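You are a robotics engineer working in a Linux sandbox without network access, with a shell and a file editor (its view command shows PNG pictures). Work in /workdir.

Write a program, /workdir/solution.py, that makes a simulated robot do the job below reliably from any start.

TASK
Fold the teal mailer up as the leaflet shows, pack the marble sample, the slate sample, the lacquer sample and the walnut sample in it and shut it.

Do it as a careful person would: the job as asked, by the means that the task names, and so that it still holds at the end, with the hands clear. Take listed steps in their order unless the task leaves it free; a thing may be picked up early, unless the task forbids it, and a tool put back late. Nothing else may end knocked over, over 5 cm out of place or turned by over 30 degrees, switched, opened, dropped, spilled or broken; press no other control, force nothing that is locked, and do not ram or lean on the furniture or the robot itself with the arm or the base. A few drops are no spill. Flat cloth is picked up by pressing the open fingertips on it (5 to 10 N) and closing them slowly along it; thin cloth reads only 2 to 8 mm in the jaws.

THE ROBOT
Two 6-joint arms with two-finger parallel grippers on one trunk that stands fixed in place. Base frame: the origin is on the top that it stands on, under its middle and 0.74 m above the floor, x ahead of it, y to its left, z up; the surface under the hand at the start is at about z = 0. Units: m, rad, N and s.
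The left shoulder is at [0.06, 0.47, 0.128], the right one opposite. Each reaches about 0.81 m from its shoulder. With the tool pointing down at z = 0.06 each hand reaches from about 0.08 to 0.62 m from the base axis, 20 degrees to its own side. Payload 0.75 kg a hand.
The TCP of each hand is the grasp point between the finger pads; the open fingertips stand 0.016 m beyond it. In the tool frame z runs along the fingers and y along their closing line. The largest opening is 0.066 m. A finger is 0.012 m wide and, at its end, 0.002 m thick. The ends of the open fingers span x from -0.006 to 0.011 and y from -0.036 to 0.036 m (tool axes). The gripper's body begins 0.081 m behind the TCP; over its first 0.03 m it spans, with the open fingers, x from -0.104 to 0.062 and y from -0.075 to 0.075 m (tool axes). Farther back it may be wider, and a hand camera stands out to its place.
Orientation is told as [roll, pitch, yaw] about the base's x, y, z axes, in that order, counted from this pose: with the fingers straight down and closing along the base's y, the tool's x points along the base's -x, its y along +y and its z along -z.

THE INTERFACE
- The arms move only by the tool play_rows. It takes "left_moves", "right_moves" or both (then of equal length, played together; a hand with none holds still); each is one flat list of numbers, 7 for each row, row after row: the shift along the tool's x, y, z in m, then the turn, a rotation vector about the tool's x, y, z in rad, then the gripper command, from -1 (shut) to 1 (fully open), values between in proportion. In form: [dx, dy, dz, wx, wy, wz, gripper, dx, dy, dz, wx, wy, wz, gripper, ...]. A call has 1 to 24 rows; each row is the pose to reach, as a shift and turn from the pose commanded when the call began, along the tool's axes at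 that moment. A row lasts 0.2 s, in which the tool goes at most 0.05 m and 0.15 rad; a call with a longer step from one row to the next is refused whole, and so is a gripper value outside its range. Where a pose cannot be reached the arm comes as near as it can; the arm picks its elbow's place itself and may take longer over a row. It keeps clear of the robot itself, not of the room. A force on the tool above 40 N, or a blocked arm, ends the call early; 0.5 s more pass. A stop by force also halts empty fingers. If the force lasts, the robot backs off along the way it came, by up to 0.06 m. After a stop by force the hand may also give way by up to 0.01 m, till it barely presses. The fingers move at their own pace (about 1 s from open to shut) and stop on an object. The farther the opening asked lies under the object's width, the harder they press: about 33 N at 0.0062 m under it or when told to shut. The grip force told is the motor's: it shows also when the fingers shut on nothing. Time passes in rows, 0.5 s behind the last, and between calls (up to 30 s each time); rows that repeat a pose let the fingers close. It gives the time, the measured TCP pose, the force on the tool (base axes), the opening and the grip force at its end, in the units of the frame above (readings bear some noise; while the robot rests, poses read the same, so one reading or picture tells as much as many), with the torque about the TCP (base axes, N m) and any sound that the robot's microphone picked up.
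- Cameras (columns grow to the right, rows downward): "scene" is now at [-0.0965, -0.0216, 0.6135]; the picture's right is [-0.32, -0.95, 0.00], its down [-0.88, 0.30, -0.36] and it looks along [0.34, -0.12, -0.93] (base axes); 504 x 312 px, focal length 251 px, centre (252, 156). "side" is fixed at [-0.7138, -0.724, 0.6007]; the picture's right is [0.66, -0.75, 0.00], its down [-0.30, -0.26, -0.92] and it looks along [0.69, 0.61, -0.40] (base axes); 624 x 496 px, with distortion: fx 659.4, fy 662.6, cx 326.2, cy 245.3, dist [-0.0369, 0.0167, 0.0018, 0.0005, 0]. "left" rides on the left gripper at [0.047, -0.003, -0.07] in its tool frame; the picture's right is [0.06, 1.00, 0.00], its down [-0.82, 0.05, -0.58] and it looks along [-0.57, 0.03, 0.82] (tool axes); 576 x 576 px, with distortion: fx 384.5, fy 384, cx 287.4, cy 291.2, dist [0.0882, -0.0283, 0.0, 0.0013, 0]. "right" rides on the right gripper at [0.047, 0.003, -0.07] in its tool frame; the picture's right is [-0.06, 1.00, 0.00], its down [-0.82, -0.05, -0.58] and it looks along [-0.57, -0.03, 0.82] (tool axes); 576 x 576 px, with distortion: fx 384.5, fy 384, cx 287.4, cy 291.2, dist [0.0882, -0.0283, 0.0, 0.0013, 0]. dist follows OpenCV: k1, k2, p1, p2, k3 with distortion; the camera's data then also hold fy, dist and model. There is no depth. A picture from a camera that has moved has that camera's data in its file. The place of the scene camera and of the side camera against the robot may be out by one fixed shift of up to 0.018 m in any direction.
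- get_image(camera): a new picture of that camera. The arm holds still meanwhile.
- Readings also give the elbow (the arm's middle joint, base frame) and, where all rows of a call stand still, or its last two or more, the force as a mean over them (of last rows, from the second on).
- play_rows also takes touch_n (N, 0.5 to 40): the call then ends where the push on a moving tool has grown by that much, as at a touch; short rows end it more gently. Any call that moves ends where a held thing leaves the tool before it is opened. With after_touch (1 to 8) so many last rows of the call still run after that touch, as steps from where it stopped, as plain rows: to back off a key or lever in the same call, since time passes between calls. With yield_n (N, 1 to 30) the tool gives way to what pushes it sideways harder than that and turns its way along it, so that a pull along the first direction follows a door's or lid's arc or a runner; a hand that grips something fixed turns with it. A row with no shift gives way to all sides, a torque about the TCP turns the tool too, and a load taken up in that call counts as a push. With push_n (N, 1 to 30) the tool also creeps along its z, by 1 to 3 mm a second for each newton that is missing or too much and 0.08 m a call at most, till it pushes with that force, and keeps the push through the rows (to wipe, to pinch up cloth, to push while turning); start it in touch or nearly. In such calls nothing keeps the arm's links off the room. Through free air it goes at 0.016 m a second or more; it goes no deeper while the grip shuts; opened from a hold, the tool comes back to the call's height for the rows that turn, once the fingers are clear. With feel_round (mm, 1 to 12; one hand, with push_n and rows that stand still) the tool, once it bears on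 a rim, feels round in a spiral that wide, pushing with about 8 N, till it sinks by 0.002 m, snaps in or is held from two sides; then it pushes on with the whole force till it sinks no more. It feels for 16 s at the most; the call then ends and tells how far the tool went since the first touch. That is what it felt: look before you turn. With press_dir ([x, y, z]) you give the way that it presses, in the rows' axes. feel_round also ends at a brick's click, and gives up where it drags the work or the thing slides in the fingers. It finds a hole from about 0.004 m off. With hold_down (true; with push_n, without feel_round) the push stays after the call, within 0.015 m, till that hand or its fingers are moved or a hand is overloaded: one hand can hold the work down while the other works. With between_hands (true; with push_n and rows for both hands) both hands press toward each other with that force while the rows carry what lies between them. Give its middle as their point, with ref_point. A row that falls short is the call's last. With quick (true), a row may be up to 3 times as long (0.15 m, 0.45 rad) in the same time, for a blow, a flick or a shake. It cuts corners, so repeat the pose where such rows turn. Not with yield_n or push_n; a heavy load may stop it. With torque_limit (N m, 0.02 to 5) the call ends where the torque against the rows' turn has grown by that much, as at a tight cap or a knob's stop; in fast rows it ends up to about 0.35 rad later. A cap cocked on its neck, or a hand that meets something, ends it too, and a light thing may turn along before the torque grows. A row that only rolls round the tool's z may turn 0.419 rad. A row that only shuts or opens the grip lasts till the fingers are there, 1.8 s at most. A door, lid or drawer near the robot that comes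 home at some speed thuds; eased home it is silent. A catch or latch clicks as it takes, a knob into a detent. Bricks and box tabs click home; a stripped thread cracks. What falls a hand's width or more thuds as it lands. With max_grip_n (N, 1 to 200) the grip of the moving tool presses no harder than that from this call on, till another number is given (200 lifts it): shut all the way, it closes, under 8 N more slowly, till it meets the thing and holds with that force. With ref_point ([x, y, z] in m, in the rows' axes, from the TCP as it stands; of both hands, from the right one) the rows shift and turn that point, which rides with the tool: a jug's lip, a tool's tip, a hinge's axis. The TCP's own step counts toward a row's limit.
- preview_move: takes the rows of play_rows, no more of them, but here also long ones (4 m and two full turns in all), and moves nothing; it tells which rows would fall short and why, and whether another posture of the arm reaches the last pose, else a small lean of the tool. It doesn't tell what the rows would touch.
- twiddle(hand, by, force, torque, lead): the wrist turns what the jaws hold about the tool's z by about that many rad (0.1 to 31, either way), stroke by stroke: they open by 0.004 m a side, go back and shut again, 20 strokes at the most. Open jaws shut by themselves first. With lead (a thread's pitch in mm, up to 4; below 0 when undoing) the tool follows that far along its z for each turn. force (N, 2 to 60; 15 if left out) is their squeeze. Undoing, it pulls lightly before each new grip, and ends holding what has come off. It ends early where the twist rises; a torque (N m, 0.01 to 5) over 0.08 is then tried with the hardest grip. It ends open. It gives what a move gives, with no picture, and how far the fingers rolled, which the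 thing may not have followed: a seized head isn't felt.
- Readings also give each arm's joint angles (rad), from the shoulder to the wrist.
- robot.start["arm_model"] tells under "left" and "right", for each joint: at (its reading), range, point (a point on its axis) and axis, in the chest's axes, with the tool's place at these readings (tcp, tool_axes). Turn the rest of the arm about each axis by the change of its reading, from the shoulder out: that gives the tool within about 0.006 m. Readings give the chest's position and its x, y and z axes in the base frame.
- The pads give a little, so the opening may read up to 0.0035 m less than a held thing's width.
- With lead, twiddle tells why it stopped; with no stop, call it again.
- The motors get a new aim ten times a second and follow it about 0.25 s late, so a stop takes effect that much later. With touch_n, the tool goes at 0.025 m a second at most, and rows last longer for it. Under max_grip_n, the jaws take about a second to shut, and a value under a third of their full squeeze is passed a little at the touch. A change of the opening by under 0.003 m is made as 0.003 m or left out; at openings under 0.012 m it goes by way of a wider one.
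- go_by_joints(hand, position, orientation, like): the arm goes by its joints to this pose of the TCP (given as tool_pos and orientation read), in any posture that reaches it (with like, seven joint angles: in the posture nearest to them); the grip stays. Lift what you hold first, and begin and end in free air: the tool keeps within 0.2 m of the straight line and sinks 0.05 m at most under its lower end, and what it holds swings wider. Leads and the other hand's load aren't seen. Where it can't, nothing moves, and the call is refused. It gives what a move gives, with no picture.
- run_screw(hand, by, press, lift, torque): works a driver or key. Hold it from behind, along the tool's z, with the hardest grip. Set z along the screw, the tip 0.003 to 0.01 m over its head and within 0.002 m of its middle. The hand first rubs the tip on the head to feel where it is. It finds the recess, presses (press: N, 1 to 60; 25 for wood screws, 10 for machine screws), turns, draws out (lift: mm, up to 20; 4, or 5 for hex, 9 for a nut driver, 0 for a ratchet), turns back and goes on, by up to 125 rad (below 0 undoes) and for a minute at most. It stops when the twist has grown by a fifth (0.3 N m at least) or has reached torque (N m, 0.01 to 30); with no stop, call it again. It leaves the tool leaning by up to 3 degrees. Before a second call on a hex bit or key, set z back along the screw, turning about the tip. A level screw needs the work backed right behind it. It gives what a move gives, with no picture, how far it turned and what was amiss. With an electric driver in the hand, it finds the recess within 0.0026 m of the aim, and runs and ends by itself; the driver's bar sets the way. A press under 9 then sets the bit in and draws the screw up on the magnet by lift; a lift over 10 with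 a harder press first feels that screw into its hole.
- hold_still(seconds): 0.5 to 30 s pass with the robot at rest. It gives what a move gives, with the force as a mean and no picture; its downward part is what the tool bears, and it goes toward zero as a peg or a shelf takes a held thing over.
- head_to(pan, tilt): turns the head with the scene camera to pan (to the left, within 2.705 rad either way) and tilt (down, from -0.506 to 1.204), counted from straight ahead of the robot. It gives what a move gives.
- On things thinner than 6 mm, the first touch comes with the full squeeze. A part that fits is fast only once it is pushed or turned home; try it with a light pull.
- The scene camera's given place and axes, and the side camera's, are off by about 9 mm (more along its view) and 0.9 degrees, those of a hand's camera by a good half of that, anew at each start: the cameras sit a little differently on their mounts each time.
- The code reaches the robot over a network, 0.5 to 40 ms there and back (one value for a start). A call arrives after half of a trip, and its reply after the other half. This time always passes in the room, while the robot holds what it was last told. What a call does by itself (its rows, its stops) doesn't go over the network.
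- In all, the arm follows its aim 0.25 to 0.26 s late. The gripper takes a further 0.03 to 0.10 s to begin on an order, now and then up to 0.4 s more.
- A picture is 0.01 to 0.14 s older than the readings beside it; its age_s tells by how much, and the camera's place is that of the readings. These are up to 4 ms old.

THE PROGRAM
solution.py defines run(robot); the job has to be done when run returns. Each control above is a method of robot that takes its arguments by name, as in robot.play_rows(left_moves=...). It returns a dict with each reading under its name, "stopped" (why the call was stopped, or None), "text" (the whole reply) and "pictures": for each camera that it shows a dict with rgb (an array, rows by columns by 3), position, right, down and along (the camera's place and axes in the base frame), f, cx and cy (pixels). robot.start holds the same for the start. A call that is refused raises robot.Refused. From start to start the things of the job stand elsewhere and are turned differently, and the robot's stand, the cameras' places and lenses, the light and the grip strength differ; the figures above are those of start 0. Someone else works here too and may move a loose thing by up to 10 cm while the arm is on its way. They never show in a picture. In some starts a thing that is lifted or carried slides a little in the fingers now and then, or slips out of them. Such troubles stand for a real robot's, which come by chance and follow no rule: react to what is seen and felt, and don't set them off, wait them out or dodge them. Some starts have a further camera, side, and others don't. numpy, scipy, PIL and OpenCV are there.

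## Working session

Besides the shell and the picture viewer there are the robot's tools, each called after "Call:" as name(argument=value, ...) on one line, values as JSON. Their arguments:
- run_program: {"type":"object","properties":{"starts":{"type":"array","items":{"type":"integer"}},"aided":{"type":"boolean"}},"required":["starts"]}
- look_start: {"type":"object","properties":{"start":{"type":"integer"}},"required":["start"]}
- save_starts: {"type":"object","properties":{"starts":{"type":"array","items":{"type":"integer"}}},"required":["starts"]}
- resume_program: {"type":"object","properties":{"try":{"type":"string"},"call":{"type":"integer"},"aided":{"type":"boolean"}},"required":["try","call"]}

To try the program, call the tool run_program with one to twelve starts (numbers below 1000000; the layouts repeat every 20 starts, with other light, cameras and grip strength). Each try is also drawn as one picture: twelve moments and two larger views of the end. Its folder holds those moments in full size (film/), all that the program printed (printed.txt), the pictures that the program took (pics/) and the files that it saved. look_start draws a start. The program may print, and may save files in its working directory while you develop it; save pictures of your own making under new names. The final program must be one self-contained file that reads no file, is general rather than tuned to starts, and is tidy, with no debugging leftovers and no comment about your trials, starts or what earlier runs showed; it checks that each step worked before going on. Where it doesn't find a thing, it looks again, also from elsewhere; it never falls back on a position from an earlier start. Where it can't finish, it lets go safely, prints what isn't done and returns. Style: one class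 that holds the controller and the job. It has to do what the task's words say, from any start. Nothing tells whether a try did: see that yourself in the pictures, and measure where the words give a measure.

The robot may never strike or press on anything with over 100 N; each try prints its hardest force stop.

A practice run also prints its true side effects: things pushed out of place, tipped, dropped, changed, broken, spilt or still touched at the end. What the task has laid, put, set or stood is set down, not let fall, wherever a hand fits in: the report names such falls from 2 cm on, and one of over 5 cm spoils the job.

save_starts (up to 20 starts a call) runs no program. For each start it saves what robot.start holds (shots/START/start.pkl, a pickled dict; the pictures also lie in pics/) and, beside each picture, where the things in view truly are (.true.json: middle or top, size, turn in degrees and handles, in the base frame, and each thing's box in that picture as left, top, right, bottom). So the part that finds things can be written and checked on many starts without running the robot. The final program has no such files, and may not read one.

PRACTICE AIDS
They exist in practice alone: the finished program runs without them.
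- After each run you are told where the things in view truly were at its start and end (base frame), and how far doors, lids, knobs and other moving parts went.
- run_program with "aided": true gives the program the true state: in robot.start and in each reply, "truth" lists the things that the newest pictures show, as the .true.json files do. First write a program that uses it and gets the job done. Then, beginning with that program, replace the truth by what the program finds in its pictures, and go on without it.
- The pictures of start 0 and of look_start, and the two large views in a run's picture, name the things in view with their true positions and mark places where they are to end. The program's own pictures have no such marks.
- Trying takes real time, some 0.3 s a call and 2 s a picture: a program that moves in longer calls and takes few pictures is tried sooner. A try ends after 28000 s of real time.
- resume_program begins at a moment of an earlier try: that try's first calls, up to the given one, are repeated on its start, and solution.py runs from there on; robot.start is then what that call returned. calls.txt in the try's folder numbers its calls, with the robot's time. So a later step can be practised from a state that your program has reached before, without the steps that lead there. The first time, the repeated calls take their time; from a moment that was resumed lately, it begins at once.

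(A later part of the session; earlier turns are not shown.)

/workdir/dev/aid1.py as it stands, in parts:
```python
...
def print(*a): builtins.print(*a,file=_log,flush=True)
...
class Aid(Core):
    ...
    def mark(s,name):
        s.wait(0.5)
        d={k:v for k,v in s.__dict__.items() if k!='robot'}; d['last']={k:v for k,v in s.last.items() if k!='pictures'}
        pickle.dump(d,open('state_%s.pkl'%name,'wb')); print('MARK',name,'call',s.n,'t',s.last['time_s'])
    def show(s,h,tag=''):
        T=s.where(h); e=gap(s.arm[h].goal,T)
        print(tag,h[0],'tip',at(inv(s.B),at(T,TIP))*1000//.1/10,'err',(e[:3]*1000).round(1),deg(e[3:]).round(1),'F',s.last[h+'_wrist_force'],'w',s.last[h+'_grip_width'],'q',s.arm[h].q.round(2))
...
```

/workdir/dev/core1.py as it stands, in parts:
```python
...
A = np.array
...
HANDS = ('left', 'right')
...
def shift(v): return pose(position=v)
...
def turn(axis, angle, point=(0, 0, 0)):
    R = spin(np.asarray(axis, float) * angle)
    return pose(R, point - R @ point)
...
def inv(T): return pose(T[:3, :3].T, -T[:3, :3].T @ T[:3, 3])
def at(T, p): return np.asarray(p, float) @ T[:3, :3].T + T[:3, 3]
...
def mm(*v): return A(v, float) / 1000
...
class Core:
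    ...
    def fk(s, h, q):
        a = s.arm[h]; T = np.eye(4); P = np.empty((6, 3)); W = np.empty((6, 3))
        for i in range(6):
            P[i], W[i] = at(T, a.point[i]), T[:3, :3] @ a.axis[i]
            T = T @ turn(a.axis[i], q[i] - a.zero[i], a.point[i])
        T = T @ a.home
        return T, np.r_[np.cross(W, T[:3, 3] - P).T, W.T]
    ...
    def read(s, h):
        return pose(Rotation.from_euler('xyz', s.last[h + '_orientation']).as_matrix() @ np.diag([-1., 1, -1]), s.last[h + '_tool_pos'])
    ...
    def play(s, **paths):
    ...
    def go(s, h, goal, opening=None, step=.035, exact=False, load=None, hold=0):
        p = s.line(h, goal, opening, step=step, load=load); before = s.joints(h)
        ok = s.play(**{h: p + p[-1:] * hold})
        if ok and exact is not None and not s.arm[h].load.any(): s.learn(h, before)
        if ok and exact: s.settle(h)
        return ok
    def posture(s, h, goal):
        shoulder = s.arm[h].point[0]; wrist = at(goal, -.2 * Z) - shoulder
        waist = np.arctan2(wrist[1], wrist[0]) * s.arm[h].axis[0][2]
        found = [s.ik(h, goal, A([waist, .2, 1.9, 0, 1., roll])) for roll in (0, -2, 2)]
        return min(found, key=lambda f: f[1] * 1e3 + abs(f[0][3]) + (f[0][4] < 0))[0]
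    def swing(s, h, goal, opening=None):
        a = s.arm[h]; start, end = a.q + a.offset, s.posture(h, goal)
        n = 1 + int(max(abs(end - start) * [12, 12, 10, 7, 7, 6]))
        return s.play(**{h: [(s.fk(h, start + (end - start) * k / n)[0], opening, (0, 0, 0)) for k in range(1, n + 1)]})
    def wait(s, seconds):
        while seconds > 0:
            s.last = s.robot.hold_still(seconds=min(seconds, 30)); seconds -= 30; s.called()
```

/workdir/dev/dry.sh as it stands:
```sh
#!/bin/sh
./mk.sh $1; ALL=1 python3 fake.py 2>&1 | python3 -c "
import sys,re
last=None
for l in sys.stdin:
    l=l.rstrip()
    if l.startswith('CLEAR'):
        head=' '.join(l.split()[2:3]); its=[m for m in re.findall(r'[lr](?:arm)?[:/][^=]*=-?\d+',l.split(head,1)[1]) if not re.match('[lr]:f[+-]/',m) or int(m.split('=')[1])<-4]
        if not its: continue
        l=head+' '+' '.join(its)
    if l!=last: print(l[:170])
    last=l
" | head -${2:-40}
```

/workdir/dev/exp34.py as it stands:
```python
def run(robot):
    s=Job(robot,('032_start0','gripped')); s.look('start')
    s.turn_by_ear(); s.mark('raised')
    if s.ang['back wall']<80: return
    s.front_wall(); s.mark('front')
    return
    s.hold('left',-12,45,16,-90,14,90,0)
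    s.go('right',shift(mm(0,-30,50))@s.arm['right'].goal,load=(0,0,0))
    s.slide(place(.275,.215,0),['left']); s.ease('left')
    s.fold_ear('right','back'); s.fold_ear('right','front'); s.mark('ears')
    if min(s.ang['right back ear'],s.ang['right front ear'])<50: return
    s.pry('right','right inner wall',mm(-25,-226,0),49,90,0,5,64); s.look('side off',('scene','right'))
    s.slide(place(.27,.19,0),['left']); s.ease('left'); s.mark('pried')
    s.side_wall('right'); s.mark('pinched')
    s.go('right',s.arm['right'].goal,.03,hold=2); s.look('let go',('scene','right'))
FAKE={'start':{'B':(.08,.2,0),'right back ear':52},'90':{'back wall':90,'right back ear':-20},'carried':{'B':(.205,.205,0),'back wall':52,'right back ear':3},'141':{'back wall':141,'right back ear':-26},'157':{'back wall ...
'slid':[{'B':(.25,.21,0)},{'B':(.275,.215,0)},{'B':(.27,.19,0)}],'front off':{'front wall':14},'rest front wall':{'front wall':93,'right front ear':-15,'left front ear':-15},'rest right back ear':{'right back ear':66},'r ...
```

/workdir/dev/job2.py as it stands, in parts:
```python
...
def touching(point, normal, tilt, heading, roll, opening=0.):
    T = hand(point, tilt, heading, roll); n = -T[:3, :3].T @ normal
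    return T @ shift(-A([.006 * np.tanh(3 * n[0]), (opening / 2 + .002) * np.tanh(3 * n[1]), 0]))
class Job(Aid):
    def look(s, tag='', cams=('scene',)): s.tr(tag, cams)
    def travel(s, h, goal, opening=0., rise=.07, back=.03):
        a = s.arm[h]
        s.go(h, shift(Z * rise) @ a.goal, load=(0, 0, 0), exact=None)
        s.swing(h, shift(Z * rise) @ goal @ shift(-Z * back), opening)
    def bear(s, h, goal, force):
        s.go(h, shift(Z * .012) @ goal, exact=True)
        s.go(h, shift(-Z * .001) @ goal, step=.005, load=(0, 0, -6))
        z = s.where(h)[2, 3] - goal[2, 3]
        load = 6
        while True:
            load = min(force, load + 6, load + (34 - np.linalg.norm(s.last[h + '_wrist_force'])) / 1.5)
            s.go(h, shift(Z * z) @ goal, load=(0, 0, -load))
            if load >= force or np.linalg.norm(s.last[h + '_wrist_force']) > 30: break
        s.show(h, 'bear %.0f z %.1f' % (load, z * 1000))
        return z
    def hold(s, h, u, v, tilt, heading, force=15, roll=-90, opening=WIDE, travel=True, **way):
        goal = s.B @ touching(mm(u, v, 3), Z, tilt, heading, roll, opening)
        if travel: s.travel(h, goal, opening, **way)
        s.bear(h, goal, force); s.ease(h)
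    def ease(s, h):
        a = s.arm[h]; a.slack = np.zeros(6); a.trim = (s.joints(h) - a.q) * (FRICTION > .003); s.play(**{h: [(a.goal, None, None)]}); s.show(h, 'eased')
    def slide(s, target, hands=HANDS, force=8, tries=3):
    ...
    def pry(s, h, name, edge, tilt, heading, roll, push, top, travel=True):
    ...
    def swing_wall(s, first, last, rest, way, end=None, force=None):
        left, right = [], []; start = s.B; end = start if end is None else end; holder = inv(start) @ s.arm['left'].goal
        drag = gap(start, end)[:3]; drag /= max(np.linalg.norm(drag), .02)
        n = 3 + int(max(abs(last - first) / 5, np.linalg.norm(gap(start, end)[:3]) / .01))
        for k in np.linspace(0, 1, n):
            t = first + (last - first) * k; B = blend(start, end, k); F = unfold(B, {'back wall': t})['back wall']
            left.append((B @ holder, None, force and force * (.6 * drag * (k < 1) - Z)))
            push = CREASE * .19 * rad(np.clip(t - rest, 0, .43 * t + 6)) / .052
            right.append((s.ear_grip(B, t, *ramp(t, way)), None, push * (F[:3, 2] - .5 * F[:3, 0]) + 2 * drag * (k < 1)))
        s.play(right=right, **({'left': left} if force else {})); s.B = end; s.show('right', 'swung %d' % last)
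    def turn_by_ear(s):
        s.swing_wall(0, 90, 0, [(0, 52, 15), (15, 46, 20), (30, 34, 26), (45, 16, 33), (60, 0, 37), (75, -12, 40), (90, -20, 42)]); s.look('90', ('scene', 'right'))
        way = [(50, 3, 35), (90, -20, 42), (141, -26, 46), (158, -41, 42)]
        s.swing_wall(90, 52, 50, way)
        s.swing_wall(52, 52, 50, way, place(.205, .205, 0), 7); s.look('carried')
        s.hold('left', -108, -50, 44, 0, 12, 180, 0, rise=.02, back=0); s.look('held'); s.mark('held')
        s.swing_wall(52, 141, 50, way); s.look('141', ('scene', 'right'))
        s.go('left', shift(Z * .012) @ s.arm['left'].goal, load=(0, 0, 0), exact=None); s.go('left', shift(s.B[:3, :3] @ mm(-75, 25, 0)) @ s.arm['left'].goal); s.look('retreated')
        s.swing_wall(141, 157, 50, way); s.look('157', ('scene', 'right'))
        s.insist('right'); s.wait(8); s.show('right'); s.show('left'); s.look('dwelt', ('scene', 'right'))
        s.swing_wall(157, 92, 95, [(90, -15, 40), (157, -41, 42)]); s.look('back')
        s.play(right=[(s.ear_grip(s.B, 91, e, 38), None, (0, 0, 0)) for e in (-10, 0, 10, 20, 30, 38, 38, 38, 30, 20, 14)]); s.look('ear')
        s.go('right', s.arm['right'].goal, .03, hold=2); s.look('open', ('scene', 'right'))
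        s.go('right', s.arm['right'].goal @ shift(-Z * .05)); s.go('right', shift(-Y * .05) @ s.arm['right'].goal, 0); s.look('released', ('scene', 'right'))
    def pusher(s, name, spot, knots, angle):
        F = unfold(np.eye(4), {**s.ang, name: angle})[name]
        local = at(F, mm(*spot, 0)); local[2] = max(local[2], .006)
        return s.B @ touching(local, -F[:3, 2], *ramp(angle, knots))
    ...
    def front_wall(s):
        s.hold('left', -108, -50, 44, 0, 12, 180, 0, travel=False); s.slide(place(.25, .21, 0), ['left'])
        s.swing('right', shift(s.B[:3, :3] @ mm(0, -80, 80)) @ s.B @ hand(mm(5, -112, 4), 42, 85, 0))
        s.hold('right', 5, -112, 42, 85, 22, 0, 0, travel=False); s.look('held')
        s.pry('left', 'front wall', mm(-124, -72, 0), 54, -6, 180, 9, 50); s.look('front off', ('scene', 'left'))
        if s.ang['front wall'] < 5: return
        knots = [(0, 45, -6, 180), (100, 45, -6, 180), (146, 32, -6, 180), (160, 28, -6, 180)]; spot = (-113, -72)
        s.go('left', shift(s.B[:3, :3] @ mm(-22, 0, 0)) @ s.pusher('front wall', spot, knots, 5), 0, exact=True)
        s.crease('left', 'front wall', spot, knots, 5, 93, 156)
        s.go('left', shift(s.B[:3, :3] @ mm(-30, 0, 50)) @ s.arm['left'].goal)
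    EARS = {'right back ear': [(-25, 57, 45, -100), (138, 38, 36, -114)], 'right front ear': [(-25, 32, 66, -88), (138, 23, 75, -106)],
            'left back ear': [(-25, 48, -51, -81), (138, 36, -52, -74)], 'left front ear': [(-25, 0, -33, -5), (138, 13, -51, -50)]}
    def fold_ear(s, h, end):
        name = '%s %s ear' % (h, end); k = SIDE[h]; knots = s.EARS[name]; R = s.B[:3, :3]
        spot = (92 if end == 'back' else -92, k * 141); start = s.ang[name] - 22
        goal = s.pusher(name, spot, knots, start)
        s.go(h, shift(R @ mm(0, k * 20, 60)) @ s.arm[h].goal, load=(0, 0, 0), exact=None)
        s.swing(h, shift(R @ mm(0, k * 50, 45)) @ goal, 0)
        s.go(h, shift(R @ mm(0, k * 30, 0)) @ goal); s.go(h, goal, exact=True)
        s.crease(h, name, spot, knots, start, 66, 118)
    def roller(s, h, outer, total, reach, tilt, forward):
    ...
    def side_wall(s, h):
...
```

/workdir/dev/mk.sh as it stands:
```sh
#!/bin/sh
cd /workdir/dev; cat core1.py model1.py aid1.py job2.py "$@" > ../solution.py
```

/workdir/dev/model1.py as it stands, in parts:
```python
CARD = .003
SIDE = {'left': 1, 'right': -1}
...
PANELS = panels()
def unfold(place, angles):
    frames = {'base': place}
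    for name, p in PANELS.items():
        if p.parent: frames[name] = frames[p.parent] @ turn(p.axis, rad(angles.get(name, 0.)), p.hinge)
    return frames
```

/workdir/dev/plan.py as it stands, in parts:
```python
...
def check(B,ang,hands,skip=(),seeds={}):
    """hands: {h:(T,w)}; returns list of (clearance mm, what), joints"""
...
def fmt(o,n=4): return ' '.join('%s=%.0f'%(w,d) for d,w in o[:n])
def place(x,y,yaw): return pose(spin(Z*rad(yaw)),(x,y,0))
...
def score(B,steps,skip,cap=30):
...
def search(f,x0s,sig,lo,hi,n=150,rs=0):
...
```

```bash
cd /workdir; cut -c1-180 runs/034_start0/log.txt
```

```text
TR start t 63.8 [0.081, 0.196, 0.002] -2.9 tilt 0 {'rbe': 51.5, 'lowa': 0.8}
swung 90 r tip [  63.6 -114.2   41.1] err [-3.8 -1.8 -2.7] [-0.7  0.5  1.2] F [5.6, -3.0, 0.9] w 0.0018 q [ 1.25  0.44  1.78  1.22  0.46 -1.58]
TR 90 t 68.7 [0.08, 0.195, 0.002] -3.7 tilt 0 {'rbe': -21.3, 'bwa': 90.2, 'lowa': 0.8}
swung 52 r tip [  85.4 -113.6   33.4] err [-1.8 -0.3 -1.8] [-0.3 -0.6  0.6] F [-2.0, 0.8, 2.7] w 0.0018 q [ 1.15  0.51  1.88  1.84  0.64 -1.5 ]
swung 52 r tip [  88.  -113.6   33.9] err [ 0.8 -0.6 -1.4] [-0.1  0.2 -0.4] F [-4.5, -6.0, 2.0] w 0.0018 q [ 0.9   0.74  1.43  1.4   0.88 -1.17]
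TR carried t 74.8 [0.204, 0.203, 0.002] 1.6 tilt 0 {'rbe': 3.2, 'bwa': 51.5}
bear 12 z -1.2 l tip [-109.9  -48.7    2.9] err [-3.3  1.3 -0.2] [-0.2  0.1  0.4] F [-2.0, 2.5, 23.4] w 0.0 q [ 1.9   0.33  2.14 -0.77  1.14 -2.29]
eased l tip [-109.9  -48.7    2.9] err [-3.3  1.3 -0.2] [-0.2  0.1  0.4] F [-2.0, 1.2, 23.5] w 0.0 q [ 1.9   0.33  2.14 -0.77  1.14 -2.29]
TR held t 93.9 [0.205, 0.204, 0.002] 1.6 tilt 0 {'rbe': 3.0, 'bwa': 51.4}
MARK held call 78 t 94.9
swung 141 r tip [  32.9 -113.1   32.6] err [-0.4 -1.7 -1.5] [-0.2  0.9 -1. ] F [-1.0, -7.6, 17.3] w 0.0018 q [ 1.33  0.51  1.69 -0.9   0.23 -0.19]
TR 141 t 99.4 [0.206, 0.203, 0.002] 1.3 tilt 0 {'rbe': -24.4, 'bwa': 139.8}
TR retreated t 101.3 [0.205, 0.203, 0.002] 1.9 tilt 0 {'rbe': -24.6, 'bwa': 141.9}
swung 157 r tip [  30.6 -110.1   31.4] err [ 3.7 -0.9  2.8] [ 0.4  0.9 -1.8] F [-2.7, -5.0, 19.0] w 0.003 q [ 1.38  0.54  1.66 -0.98  0.35 -0.42]
TR 157 t 103.1 [0.204, 0.203, 0.002] 2.6 tilt 0 {'rbe': -36.0, 'rowa': 0.6, 'bwa': 148.4}
 r tip [  29.1 -109.4   29.1] err [ 2.4 -0.1  0.2] [-0.1 -0.6  0.2] F [0.7, -1.7, 19.7] w 0.0018 q [ 1.38  0.54  1.66 -0.98  0.35 -0.42]
 l tip [-178.2  -20.9   10.1] err [ 3.1  1.  -5.1] [ 0.6 -0.6  0.2] F [0.9, 1.7, 1.2] w 0.0 q [ 2.13  0.32  2.09 -0.62  1.28 -2.21]
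TR dwelt t 113.8 [0.201, 0.204, 0.01] 4.9 tilt 5 {'rbe': -43.6, 'rowa': 5.1, 'rfe': 4.8, 'bwa': 152.5}
swung 92 r tip [  63.7 -111.9   41.1] err [-1.2  0.5 -2.9] [-0.3 -0.1  0.6] F [-4.9, -6.0, 1.0] w 0.0018 q [ 0.99  0.65  1.42  1.06  0.75 -1.6 ]
TR back t 117.6 [0.188, 0.198, 0.013] 12.1 tilt 6 {'rbe': -9.5, 'rlwi': 6.1, 'rowa': 5.7, 'bwa': 91.9, 'l': 1.5, 'rfe': 3.7}
TR ear t 121.3 [0.262, 0.236, 0.016] -29.8 tilt 7 {'rbe': -27.6, 'rlwi': 0.9, 'rowa': 5.4, 'rwat': 1.3, 'rfe': 3.2, 'riwa': 1.1, 'bwa': 87.5, 'l': 1.2}
TR open t 122.9 [0.264, 0.233, 0.002] -29.3 tilt 0 {'rbe': -10.5, 'rlwi': 0.9, 'rowa': 0.6, 'rwat': 1.2, 'rfe': 1.3, 'riwa': 1.0, 'bwa': 86.8, 'l': 1.2}
TR released t 124.8 [0.264, 0.233, 0.002] -29.3 tilt 0 {'rbe': -10.5, 'rfe': 1.3, 'rlwi': 0.9, 'riwa': 1.0, 'rwat': 1.2, 'rowa': 0.6, 'l': 1.2, 'bwa': 86.8}
MARK raised call 105 t 125.8
   TEXT left hand out of reach, approached as far as the arm can: row 5 (row 5: the arm would meet the robot's body; short by 0.016 m and 0.052 rad)
   TEXT left hand out of reach, approached as far as the arm can: row 1 (row 1: the arm would meet the robot's body; short by 0.012 m and 0.017 rad)
   TEXT left hand out of reach, approached as far as the arm can: row 1 (row 1: the arm would meet the robot's body; short by 0.018 m and 0.07 rad)
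bear 12 z 11.3 l tip [-111.2  -57.9   15.7] err [0. 0. 0.] [0. 0. 0.] F [-1.5, -2.7, -1.6] w 0.0 q [ 1.9  -0.1   2.74 -1.17  0.85 -2.31]
eased l tip [-111.   -58.6   16.5] err [-0.1 -0.6  0.8] [-0.3  0.1 -0. ] F [-2.3, -3.2, -2.2] w 0.0 q [ 1.9  -0.1   2.74 -1.17  0.85 -2.31]
TR slid t 131.2 [0.264, 0.233, 0.002] -29.3 tilt 0 {'rfe': 1.3, 'rbe': -10.5, 'rlwi': 0.9, 'rowa': 0.6, 'riwa': 1.0, 'rwat': 1.2, 'bwa': 86.8, 'l': 1.2}
slid l tip [-117.6  -88.7   10. ] err [-3.7  4.7 -5.4] [0.7 1.5 0.3] F [1.0, 3.0, 0.8] w 0.0 q [ 1.93 -0.01  2.63 -1.13  0.87 -2.33]
TR slid t 132.8 [0.264, 0.233, 0.002] -29.3 tilt 0 {'rfe': 1.3, 'rbe': -10.5, 'rlwi': 0.9, 'rowa': 0.6, 'rwat': 1.2, 'riwa': 1.0, 'l': 1.2, 'bwa': 86.8}
slid l tip [-124.3 -119.9   11.7] err [-4.5  4.1 -3.7] [0.5 1.9 0.1] F [0.7, 1.9, 1.5] w 0.0 q [ 1.97  0.06  2.52 -1.07  0.9  -2.35]
TR slid t 134.4 [0.264, 0.233, 0.002] -29.3 tilt 0 {'rfe': 1.3, 'rbe': -10.5, 'rlwi': 0.9, 'rowa': 0.6, 'rwat': 1.2, 'riwa': 1.0, 'l': 1.2, 'bwa': 86.8}
slid l tip [-132.8 -150.    10.9] err [-5.7  5.8 -4.5] [0.6 2.  0.3] F [1.0, 3.3, 0.9] w 0.0 q [ 2.01  0.13  2.41 -1.02  0.94 -2.38]
bear 22 z -3.3 r tip [   8.2 -113.6    0.4] err [ 1.2 -4.  -0.5] [-0.2  0.6 -1.1] F [-0.1, 2.6, 24.4] w 0.0 q [ 1.41  0.68  1.46 -0.74  0.41  2.64]
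eased r tip [   8.1 -113.6    0.5] err [ 1.1 -4.  -0.4] [-0.2  0.6 -1.1] F [2.2, 6.2, 19.0] w 0.0 q [ 1.41  0.68  1.46 -0.74  0.41  2.64]
TR held t 148.4 [0.264, 0.235, 0.002] -29.3 tilt 0 {'rwat': 1.2, 'rbe': -10.5, 'rfe': 1.3, 'riwa': 1.0, 'rlwi': 0.9, 'bwa': 86.8, 'l': 1.1}
   TEXT left hand out of reach, approached as far as the arm can: row 1 (row 1: the arm would meet the robot's body; short by 0.003 m and 0.0 rad)
   TEXT left hand out of reach, approached as far as the arm can: row 1 (row 1: the arm would meet the robot's body; short by 0.007 m and 0.017 rad)
bear 5 z 6.8 l tip [-118.2  -75.1   33.6] err [0. 0. 0.] [0. 0. 0.] F [0.2, -0.2, 2.1] w 0.066 q [ 2.05 -0.11  2.8  -1.33  0.95 -2.15]
slid l tip [-102.1  -70.7   32.4] err [ 3.2  1.8 -1.8] [ 0.9 -0.7  0.6] F [-1.7, -0.6, 2.0] w 0.066 q [ 1.97 -0.1   2.8  -1.42  0.92 -2.15]
pried l tip [-81.4 -70.1  78.2] err [ 2.2  3.1 -3.9] [ 1.2 -0.4  0.4] F [-1.1, 0.6, -3.6] w 0.066 q [ 1.83 -0.33  2.73 -1.3   0.9  -2.54]
TR pried t 163.1 [0.264, 0.235, 0.002] -29.5 tilt 0 {'rwat': 1.2, 'rbe': -10.5, 'riwa': 1.0, 'rfe': 1.3, 'rlwi': 0.9, 'bwa': 86.7, 'l': 1.1}
TR front off t 163.8 [0.264, 0.235, 0.002] -29.5 tilt 0 {'rwat': 1.2, 'rbe': -10.5, 'riwa': 1.0, 'rfe': 1.3, 'rlwi': 0.9, 'bwa': 86.7, 'l': 1.1}
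MARK front call 144 t 164.9
```

```bash
cd /workdir/dev; python3 - <<'E'
s=open('job2.py').read()
a=s.index("        s.swing_wall(52, 141, 50, way)"); b=s.index("        s.swing_wall(157, 92")
s=s[:a]+"""        s.swing_wall(52, 156, 50, way); s.look('157', ('scene', 'right'))
        s.wait(9); s.show('right'); s.show('left'); s.look('dwelt', ('scene', 'right'))
"""+s[b:]
s=s.replace("s.swing_wall(157, 92","s.swing_wall(156, 92")
s=s.replace(".43 * t + 6)) / .052",".43 * t + 6)) / .052 * np.interp(t, [125, 150], [1, 1.3])")
s=s.replace("s.hold('left', -108, -50, 44, 0, 12, 180, 0, travel=False); ","")
open('job2.py','w').write(s)
s=open('exp34.py').read()
s=s.replace("('032_start0','gripped')); s.look('start')\n    s.turn_by_ear()","('034_start0','held')); s.look('start')\n    s.overfold()").replace("'B':(.08,.2,0),'right back ear':52","'B':(.205,.205,0),'back wall':52")
open('exp34.py','w').write(s)
s=open('job2.py').read()
s=s.replace("s.mark('held')\n","s.mark('held')\n        s.overfold()\n    def overfold(s):\n        way = [(50, 3, 35), (90, -20, 42), (141, -26, 46), (158, -41, 42)]\n")
open('job2.py','w').write(s)
E
./dry.sh exp34.py 60
```

```text
swing_wall<overfold:334 r:f-/right lid wing=-8 r:d405/hand=-1 r:rail/right lid wing=-0 l:cube/hand=-0
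swing_wall<overfold:336 r:f+/right back ear=-7 r:f-/right back ear=-6 r:d405/hand=-4
MARK raised call 86 t 119.60000000000001
crease<front_wall:365 r:rail/hand=2
crease<front_wall:365 l:body/hand=4 r:rail/hand=5
MARK front call 112 t 164.39999999999995
 time 164.39999999999995
```

Call:
resume_program(try="034_start0", call=78, aided=true)

```text
start 0: the program ran to its end; ended at 175 s after 63 calls; force stops 1, the hardest at 40 N; side effects: mailer right side is still touched; picture: runs/035_start0/film.png
truly, at the start (base frame, m): teal mailer middle [0.125, 0.146, 0.002], turned -92.0 degrees; marble sample middle [0.141, -0.23, 0.014], turned 179.0 degrees; teal mailer inside top [0.129, 0.146, 0.003], turned -92.0 degrees; slate sample middle [0.056, -0.318, 0.014], turned 179.0 degrees; lacquer sample middle [0.063, -0.225, 0.014], turned 173.0 degrees; walnut sample middle [0.134, -0.324, 0.014], turned 173.0 degrees; fingertip towel middle [0.454, 0.679, 0.019], its own corners [[0.475, 0.755, 0.003], [0.546, 0.674, 0.003], [0.334, 0.617, 0.003], [0.465, 0.736, 0.029]], 33% lying open; teal mailer left lid wing middle [0.315, 0.249, 0.002], turned to 0.0 degrees (shut 90.0, open 0.0); blue pyjama top middle [0.324, -0.4, 0.029], its own corners (two of the hem, then the upper outer ends) [[0.372, -0.42, 0.002], [0.306, -0.414, 0.001], [0.238, -0.42, 0.001], [0.389, -0.362, 0.001]], the middle of its top edge [0.269, -0.385, 0.022], 20% lying open; fingertip towel middle [0.28, 0.71, 0.023], its own corners [[0.336, 0.695, 0.003], [0.292, 0.608, 0.003], [0.227, 0.621, 0.003], [0.358, 0.745, 0.003]], 27% lying open; teal mailer left back ear middle [0.222, 0.265, 0.002], turned to 0.0 degrees (shut 90.0, open 0.0); teal mailer left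 inner wall middle [0.133, 0.345, 0.002], turned to 0.0 degrees (shut 90.0, open 0.0); teal mailer left wall top middle [0.132, 0.311, 0.002], turned to 0.0 degrees (shut 90.0, open 0.0); sample board middle [0.098, -0.274, 0.005], turned 176.0 degrees; teal mailer left outer wall middle [0.13, 0.276, 0.002], turned to 0.0 degrees (shut 90.0, open 0.0); teal mailer tuck flap middle [0.397, 0.135, 0.002], turned to -0.0 degrees (shut 90.0, open 0.0)
truly, at the end (base frame, m): teal mailer middle [0.27, 0.205, 0.002], turned -90.0 degrees; marble sample middle [0.141, -0.23, 0.014], turned 179.0 degrees; teal mailer inside top [0.274, 0.205, 0.003], turned -90.0 degrees; slate sample middle [0.056, -0.318, 0.014], turned 179.0 degrees; lacquer sample middle [0.063, -0.225, 0.014], turned 173.0 degrees; walnut sample middle [0.134, -0.324, 0.014], turned 173.0 degrees; teal mailer right outer wall middle [0.27, 0.075, 0.002], turned to -0.0 degrees (shut 90.0, open 0.0); teal mailer right wall top middle [0.27, 0.04, 0.002], turned to 0.1 degrees (shut 90.0, open 0.0); teal mailer right back ear middle [0.333, 0.083, 0.032], turned to 4.1 degrees (shut 90.0, open 0.0); teal mailer right front ear middle [0.203, 0.082, 0.031], turned to -7.3 degrees (shut 90.0, open 0.0); teal mailer right inner wall middle [0.27, 0.006, 0.002], turned to 0.0 degrees (shut 90.0, open 0.0); teal mailer front wall middle [0.206, 0.205, 0.033], turned to 84.9 degrees (shut 90.0, open 0.0); teal mailer right lid wing middle [0.347, 0.094, 0.125], turned to 0.4 degrees (shut 90.0, open 0.0); teal mailer back wall middle [0.335, 0.205, 0.033], turned to 83.0 degrees (shut 90.0, open 0.0); teal mailer lid middle [0.347, 0.205, 0.124], turned to -0.3 degrees (shut 90.0, open 0.0); teal mailer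 left front ear middle [0.202, 0.327, 0.031], turned to -7.3 degrees (shut 90.0, open 0.0)
truly, parts that move: teal mailer left lid wing turns from 90 (shut) to 0 (open) degrees: 0 at the start, 0 to 0 on the way, 0 at the end; teal mailer left back ear turns from 90 (shut) to 0 (open) degrees: 0 at the start, 0 to 0 on the way, 0 at the end; teal mailer left inner wall turns from 90 (shut) to 0 (open) degrees: 0 at the start, 0 to 0 on the way, 0 at the end; teal mailer left wall top turns from 90 (shut) to 0 (open) degrees: 0 at the start, 0 to 0 on the way, 0 at the end; teal mailer left outer wall turns from 90 (shut) to 0 (open) degrees: 0 at the start, 0 to 0.8 on the way, 0.1 at the end; teal mailer tuck flap turns from 90 (shut) to 0 (open) degrees: -0 at the start, -1.3 to -0 on the way, -1.3 at the end; teal mailer right back ear turns from 90 (shut) to 0 (open) degrees: 51.5 at the start, -36.5 to 51.5 on the way, 4.1 at the end; teal mailer front wall turns from 90 (shut) to 0 (open) degrees: 0.4 at the start, -0 to 145.6 on the way, 84.9 at the end
```

```bash
cd /workdir; cut -c1-180 runs/035_start0/log.txt
```

```text
TR start t 94.9 [0.205, 0.204, 0.002] 1.6 tilt 0 {'rbe': 3.0, 'bwa': 51.3}
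swung 156 r tip [  31.4 -112.2   32. ] err [ 4.1 -2.7  3.1] [ 0.4  1.  -2.4] F [-2.9, -11.3, 23.1] w 0.0036 q [ 1.38  0.54  1.65 -0.97  0.34 -0.4 ]
TR 157 t 100.2 [0.206, 0.203, 0.002] 1.1 tilt 0 {'rbe': -33.2, 'l': -0.7, 'bwa': 145.5}
 r tip [  29.4 -109.8   30.1] err [ 1.7 -1.5  1.1] [ 0.   0.6 -2. ] F [-3.3, -6.9, 20.6] w 0.0024 q [ 1.38  0.54  1.65 -0.97  0.34 -0.4 ]
 l tip [-111.3  -50.     3. ] err [-3.4  1.3 -0.1] [-0.3  0.2  0.1] F [-1.8, 0.9, 23.3] w 0.0 q [ 1.9   0.33  2.14 -0.77  1.14 -2.29]
TR dwelt t 109.7 [0.206, 0.203, 0.002] 1.2 tilt 0 {'rbe': -36.5, 'l': -6.2, 'tf': -1.3, 'bwa': 149.8}
swung 92 r tip [  63.7 -113.3   42.5] err [-1.1 -0.9 -1.6] [-0.2 -0.1  0.4] F [-4.2, -8.6, 3.0] w 0.0018 q [ 1.01  0.61  1.49  1.09  0.67 -1.59]
TR back t 113.3 [0.206, 0.202, 0.002] 1.2 tilt 0 {'rbe': -16.9, 'bwa': 91.4}
TR ear t 117.1 [0.206, 0.202, 0.002] 1.0 tilt 0 {'rbe': 13.6, 'bwa': 90.9}
TR open t 118.6 [0.206, 0.202, 0.002] 1.0 tilt 0 {'rbe': 4.7, 'bwa': 88.3}
TR released t 120.9 [0.206, 0.202, 0.002] 0.9 tilt 0 {'rbe': 4.7, 'bwa': 88.3}
MARK raised call 97 t 122.0
TR slid t 123.7 [0.255, 0.211, 0.002] 0.9 tilt 0 {'rbe': 4.2, 'bwa': 83.4}
slid l tip [-109.7  -47.5    3. ] err [-2.   1.7 -0.1] [-0.4  0.2  0.2] F [-5.2, -2.5, 12.8] w 0.0 q [ 1.76  0.27  2.24 -0.86  1.05 -2.32]
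bear 22 z -2.9 r tip [   4.7 -111.4    0.8] err [-0.3 -0.7 -0.4] [-0.6 -0.3  0.5] F [1.2, 2.7, 23.3] w 0.0 q [1.13 0.63 1.56 0.79 0.33 0.58]
eased r tip [   4.5 -111.5    0.8] err [-0.5 -0.7 -0.3] [-0.8 -0.2  0.4] F [1.5, 5.5, 15.4] w 0.0 q [1.13 0.63 1.56 0.79 0.33 0.58]
TR held t 134.4 [0.255, 0.211, 0.002] 1.0 tilt 0 {'rbe': 4.2, 'bwa': 83.4}
bear 5 z -0.4 l tip [-118.6  -71.3   27.1] err [-2.5  2.7  0.1] [0.  0.3 0.4] F [-2.7, 4.8, 17.7] w 0.0642 q [ 1.85  0.32  2.19 -1.    1.18 -2.28]
slid l tip [-106.6  -73.    28.4] err [-2.5  1.   1.2] [-0.  -0.4  0.2] F [-12.2, -1.5, 7.5] w 0.0657 q [ 1.82  0.31  2.2  -1.03  1.16 -2.29]
pried l tip [-86.4 -71.9  68.3] err [-4.6  2.1 -6.7] [0.5 0.4 0.2] F [-9.3, 3.9, -0.5] w 0.066 q [ 1.75  0.16  2.19 -1.02  1.2  -2.45]
TR pried t 149.0 [0.262, 0.21, 0.002] -0.7 tilt 0 {'rbe': 4.2, 'fwa': 39.6, 'bwa': 83.2}
TR front off t 149.8 [0.262, 0.21, 0.002] -0.7 tilt 0 {'rbe': 4.2, 'fwa': 13.9, 'bwa': 83.2}
swept l tip [-19.3 -71.3  32. ] err [-5.2  1.6  7.8] [ 0.4 -1.1 -0.1] F [-17.2, 17.7, 28.5] w 0.0 q [ 1.31  0.16  2.15 -0.69  0.76 -3.04]
   TEXT stopped in row 1 (left hand): the force on the tool passed its limit at 40 N (the readings are from after the stop); the commanded pose is now the measured one
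dwelt l tip [-20.  -71.9  33.6] err [-0.1 -0.6  0.8] [-0.1 -0.  -0. ] F [-2.2, 1.9, 5.3] w 0.0 q [ 1.34  0.14  2.16 -0.7   0.8  -3.02]
TR at 156 t 170.2 [0.264, 0.209, 0.002] -0.9 tilt 0 {'rfe': -18.1, 'rbe': 4.2, 'fwa': 143.9, 'bwa': 83.2, 'lfe': -18.1}
TR rest front wall t 172.8 [0.27, 0.205, 0.002] -0.1 tilt 0 {'rbe': 4.1, 'rfe': -7.3, 'fwa': 85.0, 'bwa': 83.0, 'lfe': -7.3}
MARK front call 141 t 174.7
```

```bash
cd /workdir/runs/035_start0; ls pics | grep png | tr '\n' ' '; python3 -c "
import cv2,numpy as np,glob
f=sorted(glob.glob('pics/*.png'))[-4:-2]; print(f)
a=[cv2.imread(x) for x in f]; a[0]=cv2.resize(a[0][20:230,120:400],None,fx=576/210,fy=576/210,interpolation=cv2.INTER_CUBIC)
cv2.imwrite('/tmp/a.png',np.hstack([a[0][:576],a[1]]))"
```

```text
098_scene.png 101_scene.png 102_right.png 105_scene.png 106_right.png 108_scene.png 110_scene.png 112_scene.png 113_right.png 116_scene.png 117_right.png 120_scene.png 131_scene.png 144_scene.png 145_left.png 147_scene.png 148_left.png 160_scene.png 161_left.png 163_scene.png 164_left.png ['pics/160_scene.png', 'pics/161_left.png']
```

View /tmp/a.png

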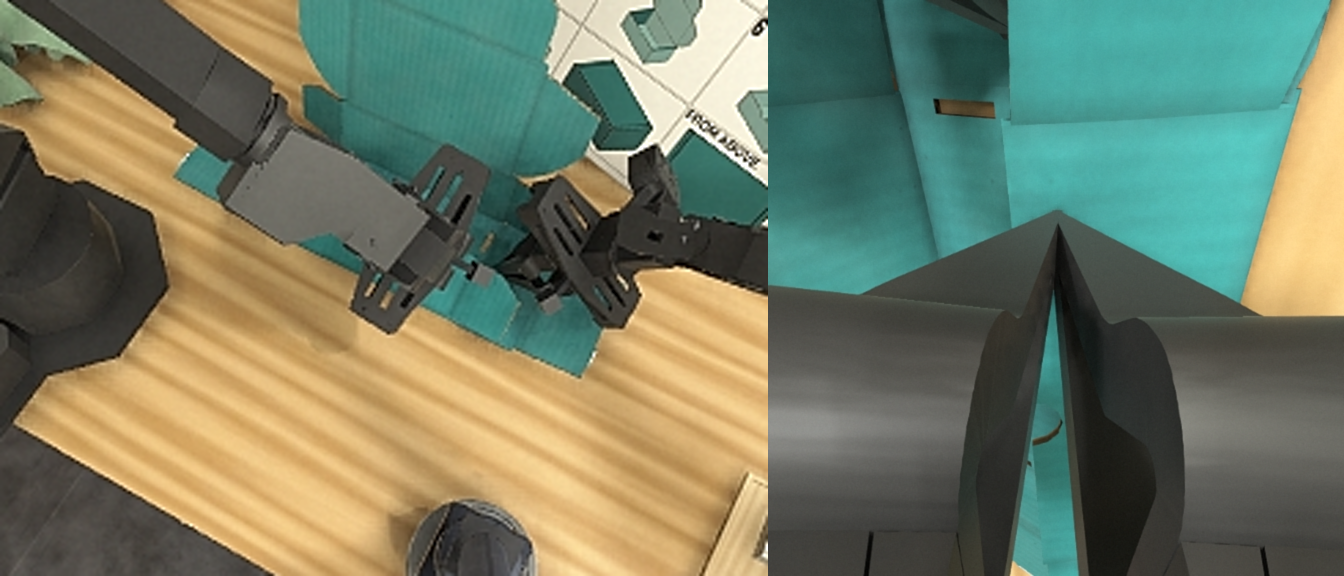

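```bash
cd /workdir/dev; sed -i 's/knots, 5, 93, 156)/knots, 5, 85, 145)/' job2.py; cat > p12.py <<'E'
from plan import *
import sys
exec(open('job2.py').read().split('class Job')[0])
side=sys.argv[1]; k=SIDE[side]
B=place(.27,.205,0) if side=='right' else place(.26,.09,0)
for wall,d in(('back',1),('front',-1)):
    name='%s %s ear'%(side,wall)
    def steps(x,es=(-25,20,75,120)):
        out=[]
        for e in es:
            t=(e+25)/145; ang={'back wall':87,'front wall':86,name:e,side+' front ear':-7,name:e}
            if wall=='front': ang[side+' back ear']=68
            F=unfold(np.eye(4),ang)[name]
            T=touching(at(F,mm(d*(61.5+30),k*141,0)),-F[:3,2],*(x[:3]*(1-t)+x[3:6]*t))
            out.append((e,dict(ang,**{name:max(e,-5)}),{side:(T,0)}))
        return out
    f=lambda x:score(B,steps(x),[(side,name)])
    g=[(score(B,steps(A([t,-k*h,r]*2,float),(-25,120)),[(side,name)])[0],[t,-k*h,r]*2) for t in(10,25,40,55) for h in(20,45,70,95) for r in range(-180,180,30)]
    g.sort(); seen=[]
    for v,x in g:
        if all(abs((x[2]-y[2]+180)%360-180)>50 for y in seen): seen.append(x)
    for x in seen[:4]:
        r=search(f,[x],A([5,8,12,5,8,12]),[0,-180,-270,0,-180,-270],[75,180,270,75,180,270],n=90)[0]; print(name,r,flush=True)
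E
python3 p12.py right > /tmp/r.txt & python3 p12.py left; wait; cat /tmp/r.txt
```

```text
left back ear (np.float64(0.89), [46.0, -75.0, 42.0, 42.0, -71.0, 77.0], 10, 'l:rail/left lid wing@-25')
left back ear (np.float64(1.11), [44.0, -81.0, -46.0, 49.0, -65.0, -99.0], 7, 'l:d405/left lid wing@120')
left back ear (np.float64(0.82), [51.0, -84.0, -24.0, 44.0, -69.0, 17.0], 10, 'l:fold@75')
left back ear (np.float64(1.13), [50.0, -36.0, 140.0, 19.0, -9.0, 110.0], 8, 'l:fold@-25')
left front ear (np.float64(-0.2), [0.0, -97.0, -21.0, 1.0, -91.0, -1.0], 21, 'l:f+/left back ear@75')
left front ear (np.float64(-0.19), [0.0, -16.0, 63.0, 0.0, -25.0, 65.0], 21, 'l:f+/left back ear@75')
left front ear (np.float64(0.05), [4.0, -15.0, -47.0, 18.0, -48.0, -53.0], 16, 'l:f-/front wall@120')
left front ear (np.float64(0.02), [6.0, -16.0, -175.0, 10.0, -1.0, -181.0], 19, 'l:rail/left lid wing@75')
right back ear (np.float64(0.59), [41.0, 66.0, 133.0, 36.0, 40.0, 135.0], 8, 'r:rail/right lid wing@-25')
right back ear (np.float64(1.08), [48.0, 83.0, -145.0, 48.0, 86.0, -176.0], 3, 'r:cube/right lid wing@120')
right back ear (np.float64(0.7), [49.0, 44.0, 44.0, 22.0, 30.0, 88.0], 13, 'r:f+/right lid wing@-25')
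right back ear (np.float64(1.05), [45.0, 46.0, 14.0, 40.0, 49.0, -6.0], 8, 'r:rail/right lid wing@-25')
right front ear (np.float64(0.11), [31.0, 113.0, 72.0, 42.0, 88.0, 116.0], 19, 'r:f+/right back ear@75')
right front ear (np.float64(0.13), [26.0, 90.0, -124.0, 33.0, 69.0, -106.0], 17, 'r:f+/front wall@120')
right front ear (np.float64(0.08), [13.0, 123.0, -190.0, 16.0, 87.0, -186.0], 19, 'r:f+/right back ear@120')
right front ear (np.float64(0.17), [14.0, 69.0, 41.0, 22.0, 64.0, 62.0], 19, 'r:f-/front wall@120')
```

```bash
cd /workdir/dev; python3 - <<'E'
s=open('job2.py').read()
a=s.index("    EARS = {"); b=s.index("    def fold_ear")
s=s[:a]+"""    EARS = {'right back ear': [(-25, 49, 44, 44), (120, 22, 30, 88)], 'right front ear': [(-25, 14, 69, 41), (120, 22, 64, 62)],
            'left back ear': [(-25, 46, -75, 42), (120, 42, -71, 77)], 'left front ear': [(-25, 2, -16, 63), (120, 2, -25, 65)]}
"""+s[b:]
open('job2.py','w').write(s)
E
cat > p13.py <<'E'
from plan import *
class Aid: pass
exec(open('job2.py').read())
s=Job(); s.B=B=place(.27,.2,0); base={'back wall':87,'front wall':86}
R=[]
for n,u in(('right back ear',92),('right front ear',-92)):
    for e in(60,120): s.ang=dict(base); R.append(s.pusher(n,(u,-141),s.EARS[n],e))
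for w in((90,92,40,28,20),(90,180,38,2,25)): R.append(s.roller('right',*w)[0])
res=[]
for u,v in((-12,45),(-12,65),(5,60)):
 for tilt in (15,28,40):
  for hd in (-90,-70,-50,-30):
    for roll in (0,30,60,90,-90,-60,-30):
        T=B@touching(mm(u,v,3),Z,tilt,hd,roll,0)
        o,Q=check(B,base,{'left':(T,0)})
        if o[0][0]<8: continue
        for r in R: o+=[x for x in check(B,base,{'left':(T,0),'right':(r,.02)},seeds=Q)[0] if 'hand' in x[1]]
        o=sorted(x for x in o if not(x[1][2:4] in('f+','f-') and x[1].endswith('table')))
        res.append((o[0][0],u,v,tilt,hd,roll,Q['left'].round(2),fmt(o,3)))
for r in sorted(res,key=lambda r:-r[0])[:10]: print(*r[1:])
E
python3 p13.py
```

```text
-12 65 28 -90 0 [ 0.5  -0.08  2.56  0.85  0.58  2.93] l:lim5=12 l:fold=14 l:f-/left front ear=19
5 60 28 -70 60 [ 0.57 -0.09  2.58  0.87  0.38  2.24] l:fold=12 l:rail/left back ear=12 l:rail/front wall=13
-12 45 28 -90 30 [ 0.57 -0.04  2.52  0.85  0.55  2.47] l:f+/front wall=12 l:cube/back wall=14 l:cube/lid=14
-12 65 28 -90 30 [ 0.49 -0.07  2.55  0.85  0.58  2.4 ] l:f+/front wall=11 l:f-/left outer wall=14 l:cube/back wall=14
-12 65 15 -70 30 [ 0.72 -0.1   2.5   0.25  0.52 -2.8 ] r:rail/hand=11 l:f+/front wall=12 l:f-/front wall=16
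-12 65 15 -90 -30 [ 0.68 -0.06  2.45  0.35  0.62 -2.22] l:f-/front wall=9 l:rail/left front ear=11 r:rail/hand=14
-12 45 40 -90 0 [0.43 0.   2.61 1.31 0.65 2.44] l:fold=9 l:body/left front ear=11 l:rail/left outer wall=14
5 60 28 -70 30 [ 0.58 -0.09  2.58  0.87  0.38  2.77] l:cube/left lid wing=9 l:cube/lid=11 l:fold=12
-12 65 15 -90 0 [ 0.66 -0.06  2.46  0.36  0.62 -2.76] r:rail/hand=9 l:rail/hand=19 l:cube/back wall=20
5 60 28 -30 60 [ 0.9  -0.12  2.61 -0.76  0.26 -1.54] l:fold=9 r:rail/hand=9 l:body/left front ear=9
```

```bash
cd /workdir/dev; cat >> model1.py <<'E'

def sides(outline, count=20):
    hull = cv2.convexHull(np.float32(outline))[:, 0].astype(float); edge = np.roll(hull, -1, 0) - hull
    normal = edge[:, ::-1] * (1, -1) / np.linalg.norm(edge, axis=1)[:, None]
    return np.resize(np.c_[normal, -(normal * hull).sum(1)], (count, 3))

BORDERS = A([sides(p.outline) for p in PANELS.values()])

def balls(opening):
    fingers = [(4, k * (opening * 500 + y), z, r) for k in (1, -1) for y, z, r in ((1, 10, 7), (4, -6, 12), (8, -25, 18), (12, -48, 25))]
    rail = [(0, y, -80, 23) for y in range(-60, 61, 20)]
    return A(fingers + rail + [(44, 0, -72, 22), (-100, 0, -118, 42), (-62, 0, -120, 35)] + [(0, 0, z, 44) for z in (-120, -155, -190)]) / 1000

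def to_segment(points, a, b):
    t = np.clip((points - a) @ (b - a) / ((b - a) @ (b - a)), 0, 1)
    return np.linalg.norm(points - a - t[:, None] * (b - a), axis=1)
E
python3 - <<'E'
s=open('job2.py').read()
a=s.index("    def travel("); b=s.index("    def bear(")
s=s[:a]+'''    def body(s, h, q, opening):
        a = s.arm[h]; T = s.fk(h, q)[0]; parts = balls(opening)
        elbow = at(turn(a.axis[0], q[0] - a.zero[0], a.point[0]) @ turn(a.axis[1], q[1] - a.zero[1], a.point[1]), a.point[2])
        return np.r_[at(T, parts[:, :3]), np.linspace(at(T, -.2 * Z), elbow, 8)], np.r_[parts[:, 3], [.04] * 8]
    def surroundings(s, h):
        frames = A([inv(F) for F in unfold(s.B, s.ang).values()]); o = HANDS[h == 'left']
        others, sizes = s.body(o, s.arm[o].q + s.arm[o].offset, s.arm[o].opening); foot = s.arm[h].point[0]
        def room(q, opening):
            P, r = s.body(h, q, opening); x, y, z = P.T
            local = P @ frames[:, :3, :3].transpose(0, 2, 1) + frames[:, None, :3, 3]
            outside = (local[:, :, :2] @ BORDERS[:, :, :2].transpose(0, 2, 1) + BORDERS[:, None, :, 2]).max(2).clip(0)
            own = np.hypot(x - foot[0], y - foot[1]); own[-6:] = 1
            distances = [np.hypot(outside, local[:, :, 2] - CARD / 2).min(0), z - .06 * (abs(y - .2) > .32), to_segment(P, 0 * Z, A([-.1, 0, .6])) - .05,
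                         np.maximum(.39 + .35 * z - x, np.maximum(z - .27, abs(y - .13) - .33)), np.maximum(own - .07, z - .16),
                         (np.linalg.norm(P[:, None] - others, axis=2) - sizes).min(1) - .01]
            return min((np.min(distances, 0) - r).min(), (2.75 - q[2]) * .2, (q[4] - .05) * .2)
        return room
    def travel(s, h, goal, opening=0., retreat=.04 * Z, approach=.04 * Z):
        a = s.arm[h]; s.go(h, shift(retreat) @ a.goal, load=(0, 0, 0), exact=None)
        start, end = a.q + a.offset, s.posture(h, shift(approach) @ goal); room = s.surroundings(h); width = max(opening, a.opening)
        pace = A([12, 12, 10, 7, 7, 6]); lo, hi = a.range.T; ends = [min(room(q, width), .03) for q in (start, end)]
        def route(vias):
            knots = [start, *np.clip(vias, lo + .1, hi - .1), end]
            return np.concatenate([np.linspace(p, q, 2 + int(max(abs(q - p) * pace)))[1:] for p, q in zip(knots, knots[1:])])
        def cost(vias):
            path = route(vias); k = np.arange(1, len(path) + 1) * .008
            wanted = np.minimum(np.minimum(ends[0] + k, ends[1] + k[::-1] - .008), .03)
            return (np.maximum(wanted - [room(q, width) for q in path], 0) ** 2).sum() * 1e4 + .01 * len(path)
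        best = np.linspace(start, end, 4)[1:3]; least = cost(best); chance = np.random.default_rng(0)
        for trial in range(250):
            if least < .01 * len(route(best)) + .15: break
            vias = best + chance.normal(size=(chance.integers(1, 3), 6)) * (.25, .25, .25, .4, .3, .6) * chance.random()
            if (value := cost(vias)) < least: best, least = vias, value
        print('route', h, 'cost %.2f trials %d rows %d ends' % (least, trial, len(route(best))), A(ends).round(3))
        return s.play(**{h: [(s.fk(h, q)[0], opening, (0, 0, 0)) for q in route(best)]})
'''+s[b:]
s=s.replace("s.hold('left', -108, -50, 44, 0, 12, 180, 0, rise=.02, back=0)","s.hold('left', -108, -50, 44, 0, 12, 180, 0)")
a=s.index("        s.swing('right', shift(s.B[:3, :3] @ mm(0, -80, 80))"); b=s.index("        s.hold('right', 5, -112")
s=s[:a]+s[b:]
s=s.replace("42, 85, 22, 0, 0, travel=False)","42, 85, 22, 0, 0, approach=mm(0, -40, 40))")
a=s.index("        s.go(h, shift(R @ mm(0, k * 20, 60))"); b=s.index("        s.go(h, shift(R @ mm(0, k * 30, 0)) @ goal)")
s=s[:a]+"        s.travel(h, goal, 0, R @ mm(0, k * 25, 35), R @ mm(0, k * 45, 20))\n"+s[b:]
open('job2.py','w').write(s)
E
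cat > exp36.py <<'E'
def run(robot):
    s=Job(robot,('035_start0','front')); s.look('start')
    s.hold('left',-8,55,28,-90,14,30,0)
    s.fold_ear('right','back'); s.fold_ear('right','front'); s.mark('ears')
    if min(s.ang['right back ear'],s.ang['right front ear'])<50: return
    s.slide(place(.275,.215,0),['left']); s.ease('left')
    s.pry('right','right inner wall',mm(-25,-226,0),49,90,0,5,64); s.look('side off',('scene','right'))
    s.slide(place(.27,.19,0),['left']); s.ease('left'); s.mark('pried')
    s.side_wall('right'); s.mark('pinched')
    s.go('right',s.arm['right'].goal,.03,hold=2); s.look('let go',('scene','right'))
FAKE={'start':{'B':(.27,.205,0),'back wall':83,'front wall':85,'right back ear':4,'right front ear':-7,'left front ear':-7},
'slid':[{'B':(.275,.215,0)},{'B':(.27,.19,0)}],'rest right back ear':{'right back ear':66},'rest right front ear':{'right front ear':66},'side off':{'right wall top':0,'right inner wall':25}}
E
time ./dry.sh exp36.py 60
```

```text
route left cost 0.48 trials 7 rows 38 ends [0.03  0.027]
route right cost 0.31 trials 15 rows 22 ends [ 0.03  -0.016]
go<fold_ear:420 r:f-/right back ear=-6
crease<fold_ear:421 r:f-/right back ear=-5
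route right cost 0.32 trials 6 rows 32 ends [0.03  0.024]
MARK ears call 172 t 260.4
route right cost 0.18 trials 6 rows 18 ends [0.03 0.03]
MARK pried call 188 t 283.2
side_wall:441 r:f-/right front ear=-6
side_wall:441 r:f-/right front ear=-7
go<side_wall:442 r:f-/right front ear=-8
MARK pinched call 200 t 301.19999999999993
go:146 r:f-/right front ear=-5
 time 302.29999999999995
real	0m4.336s
user	0m4.299s
sys	0m0.096s
```

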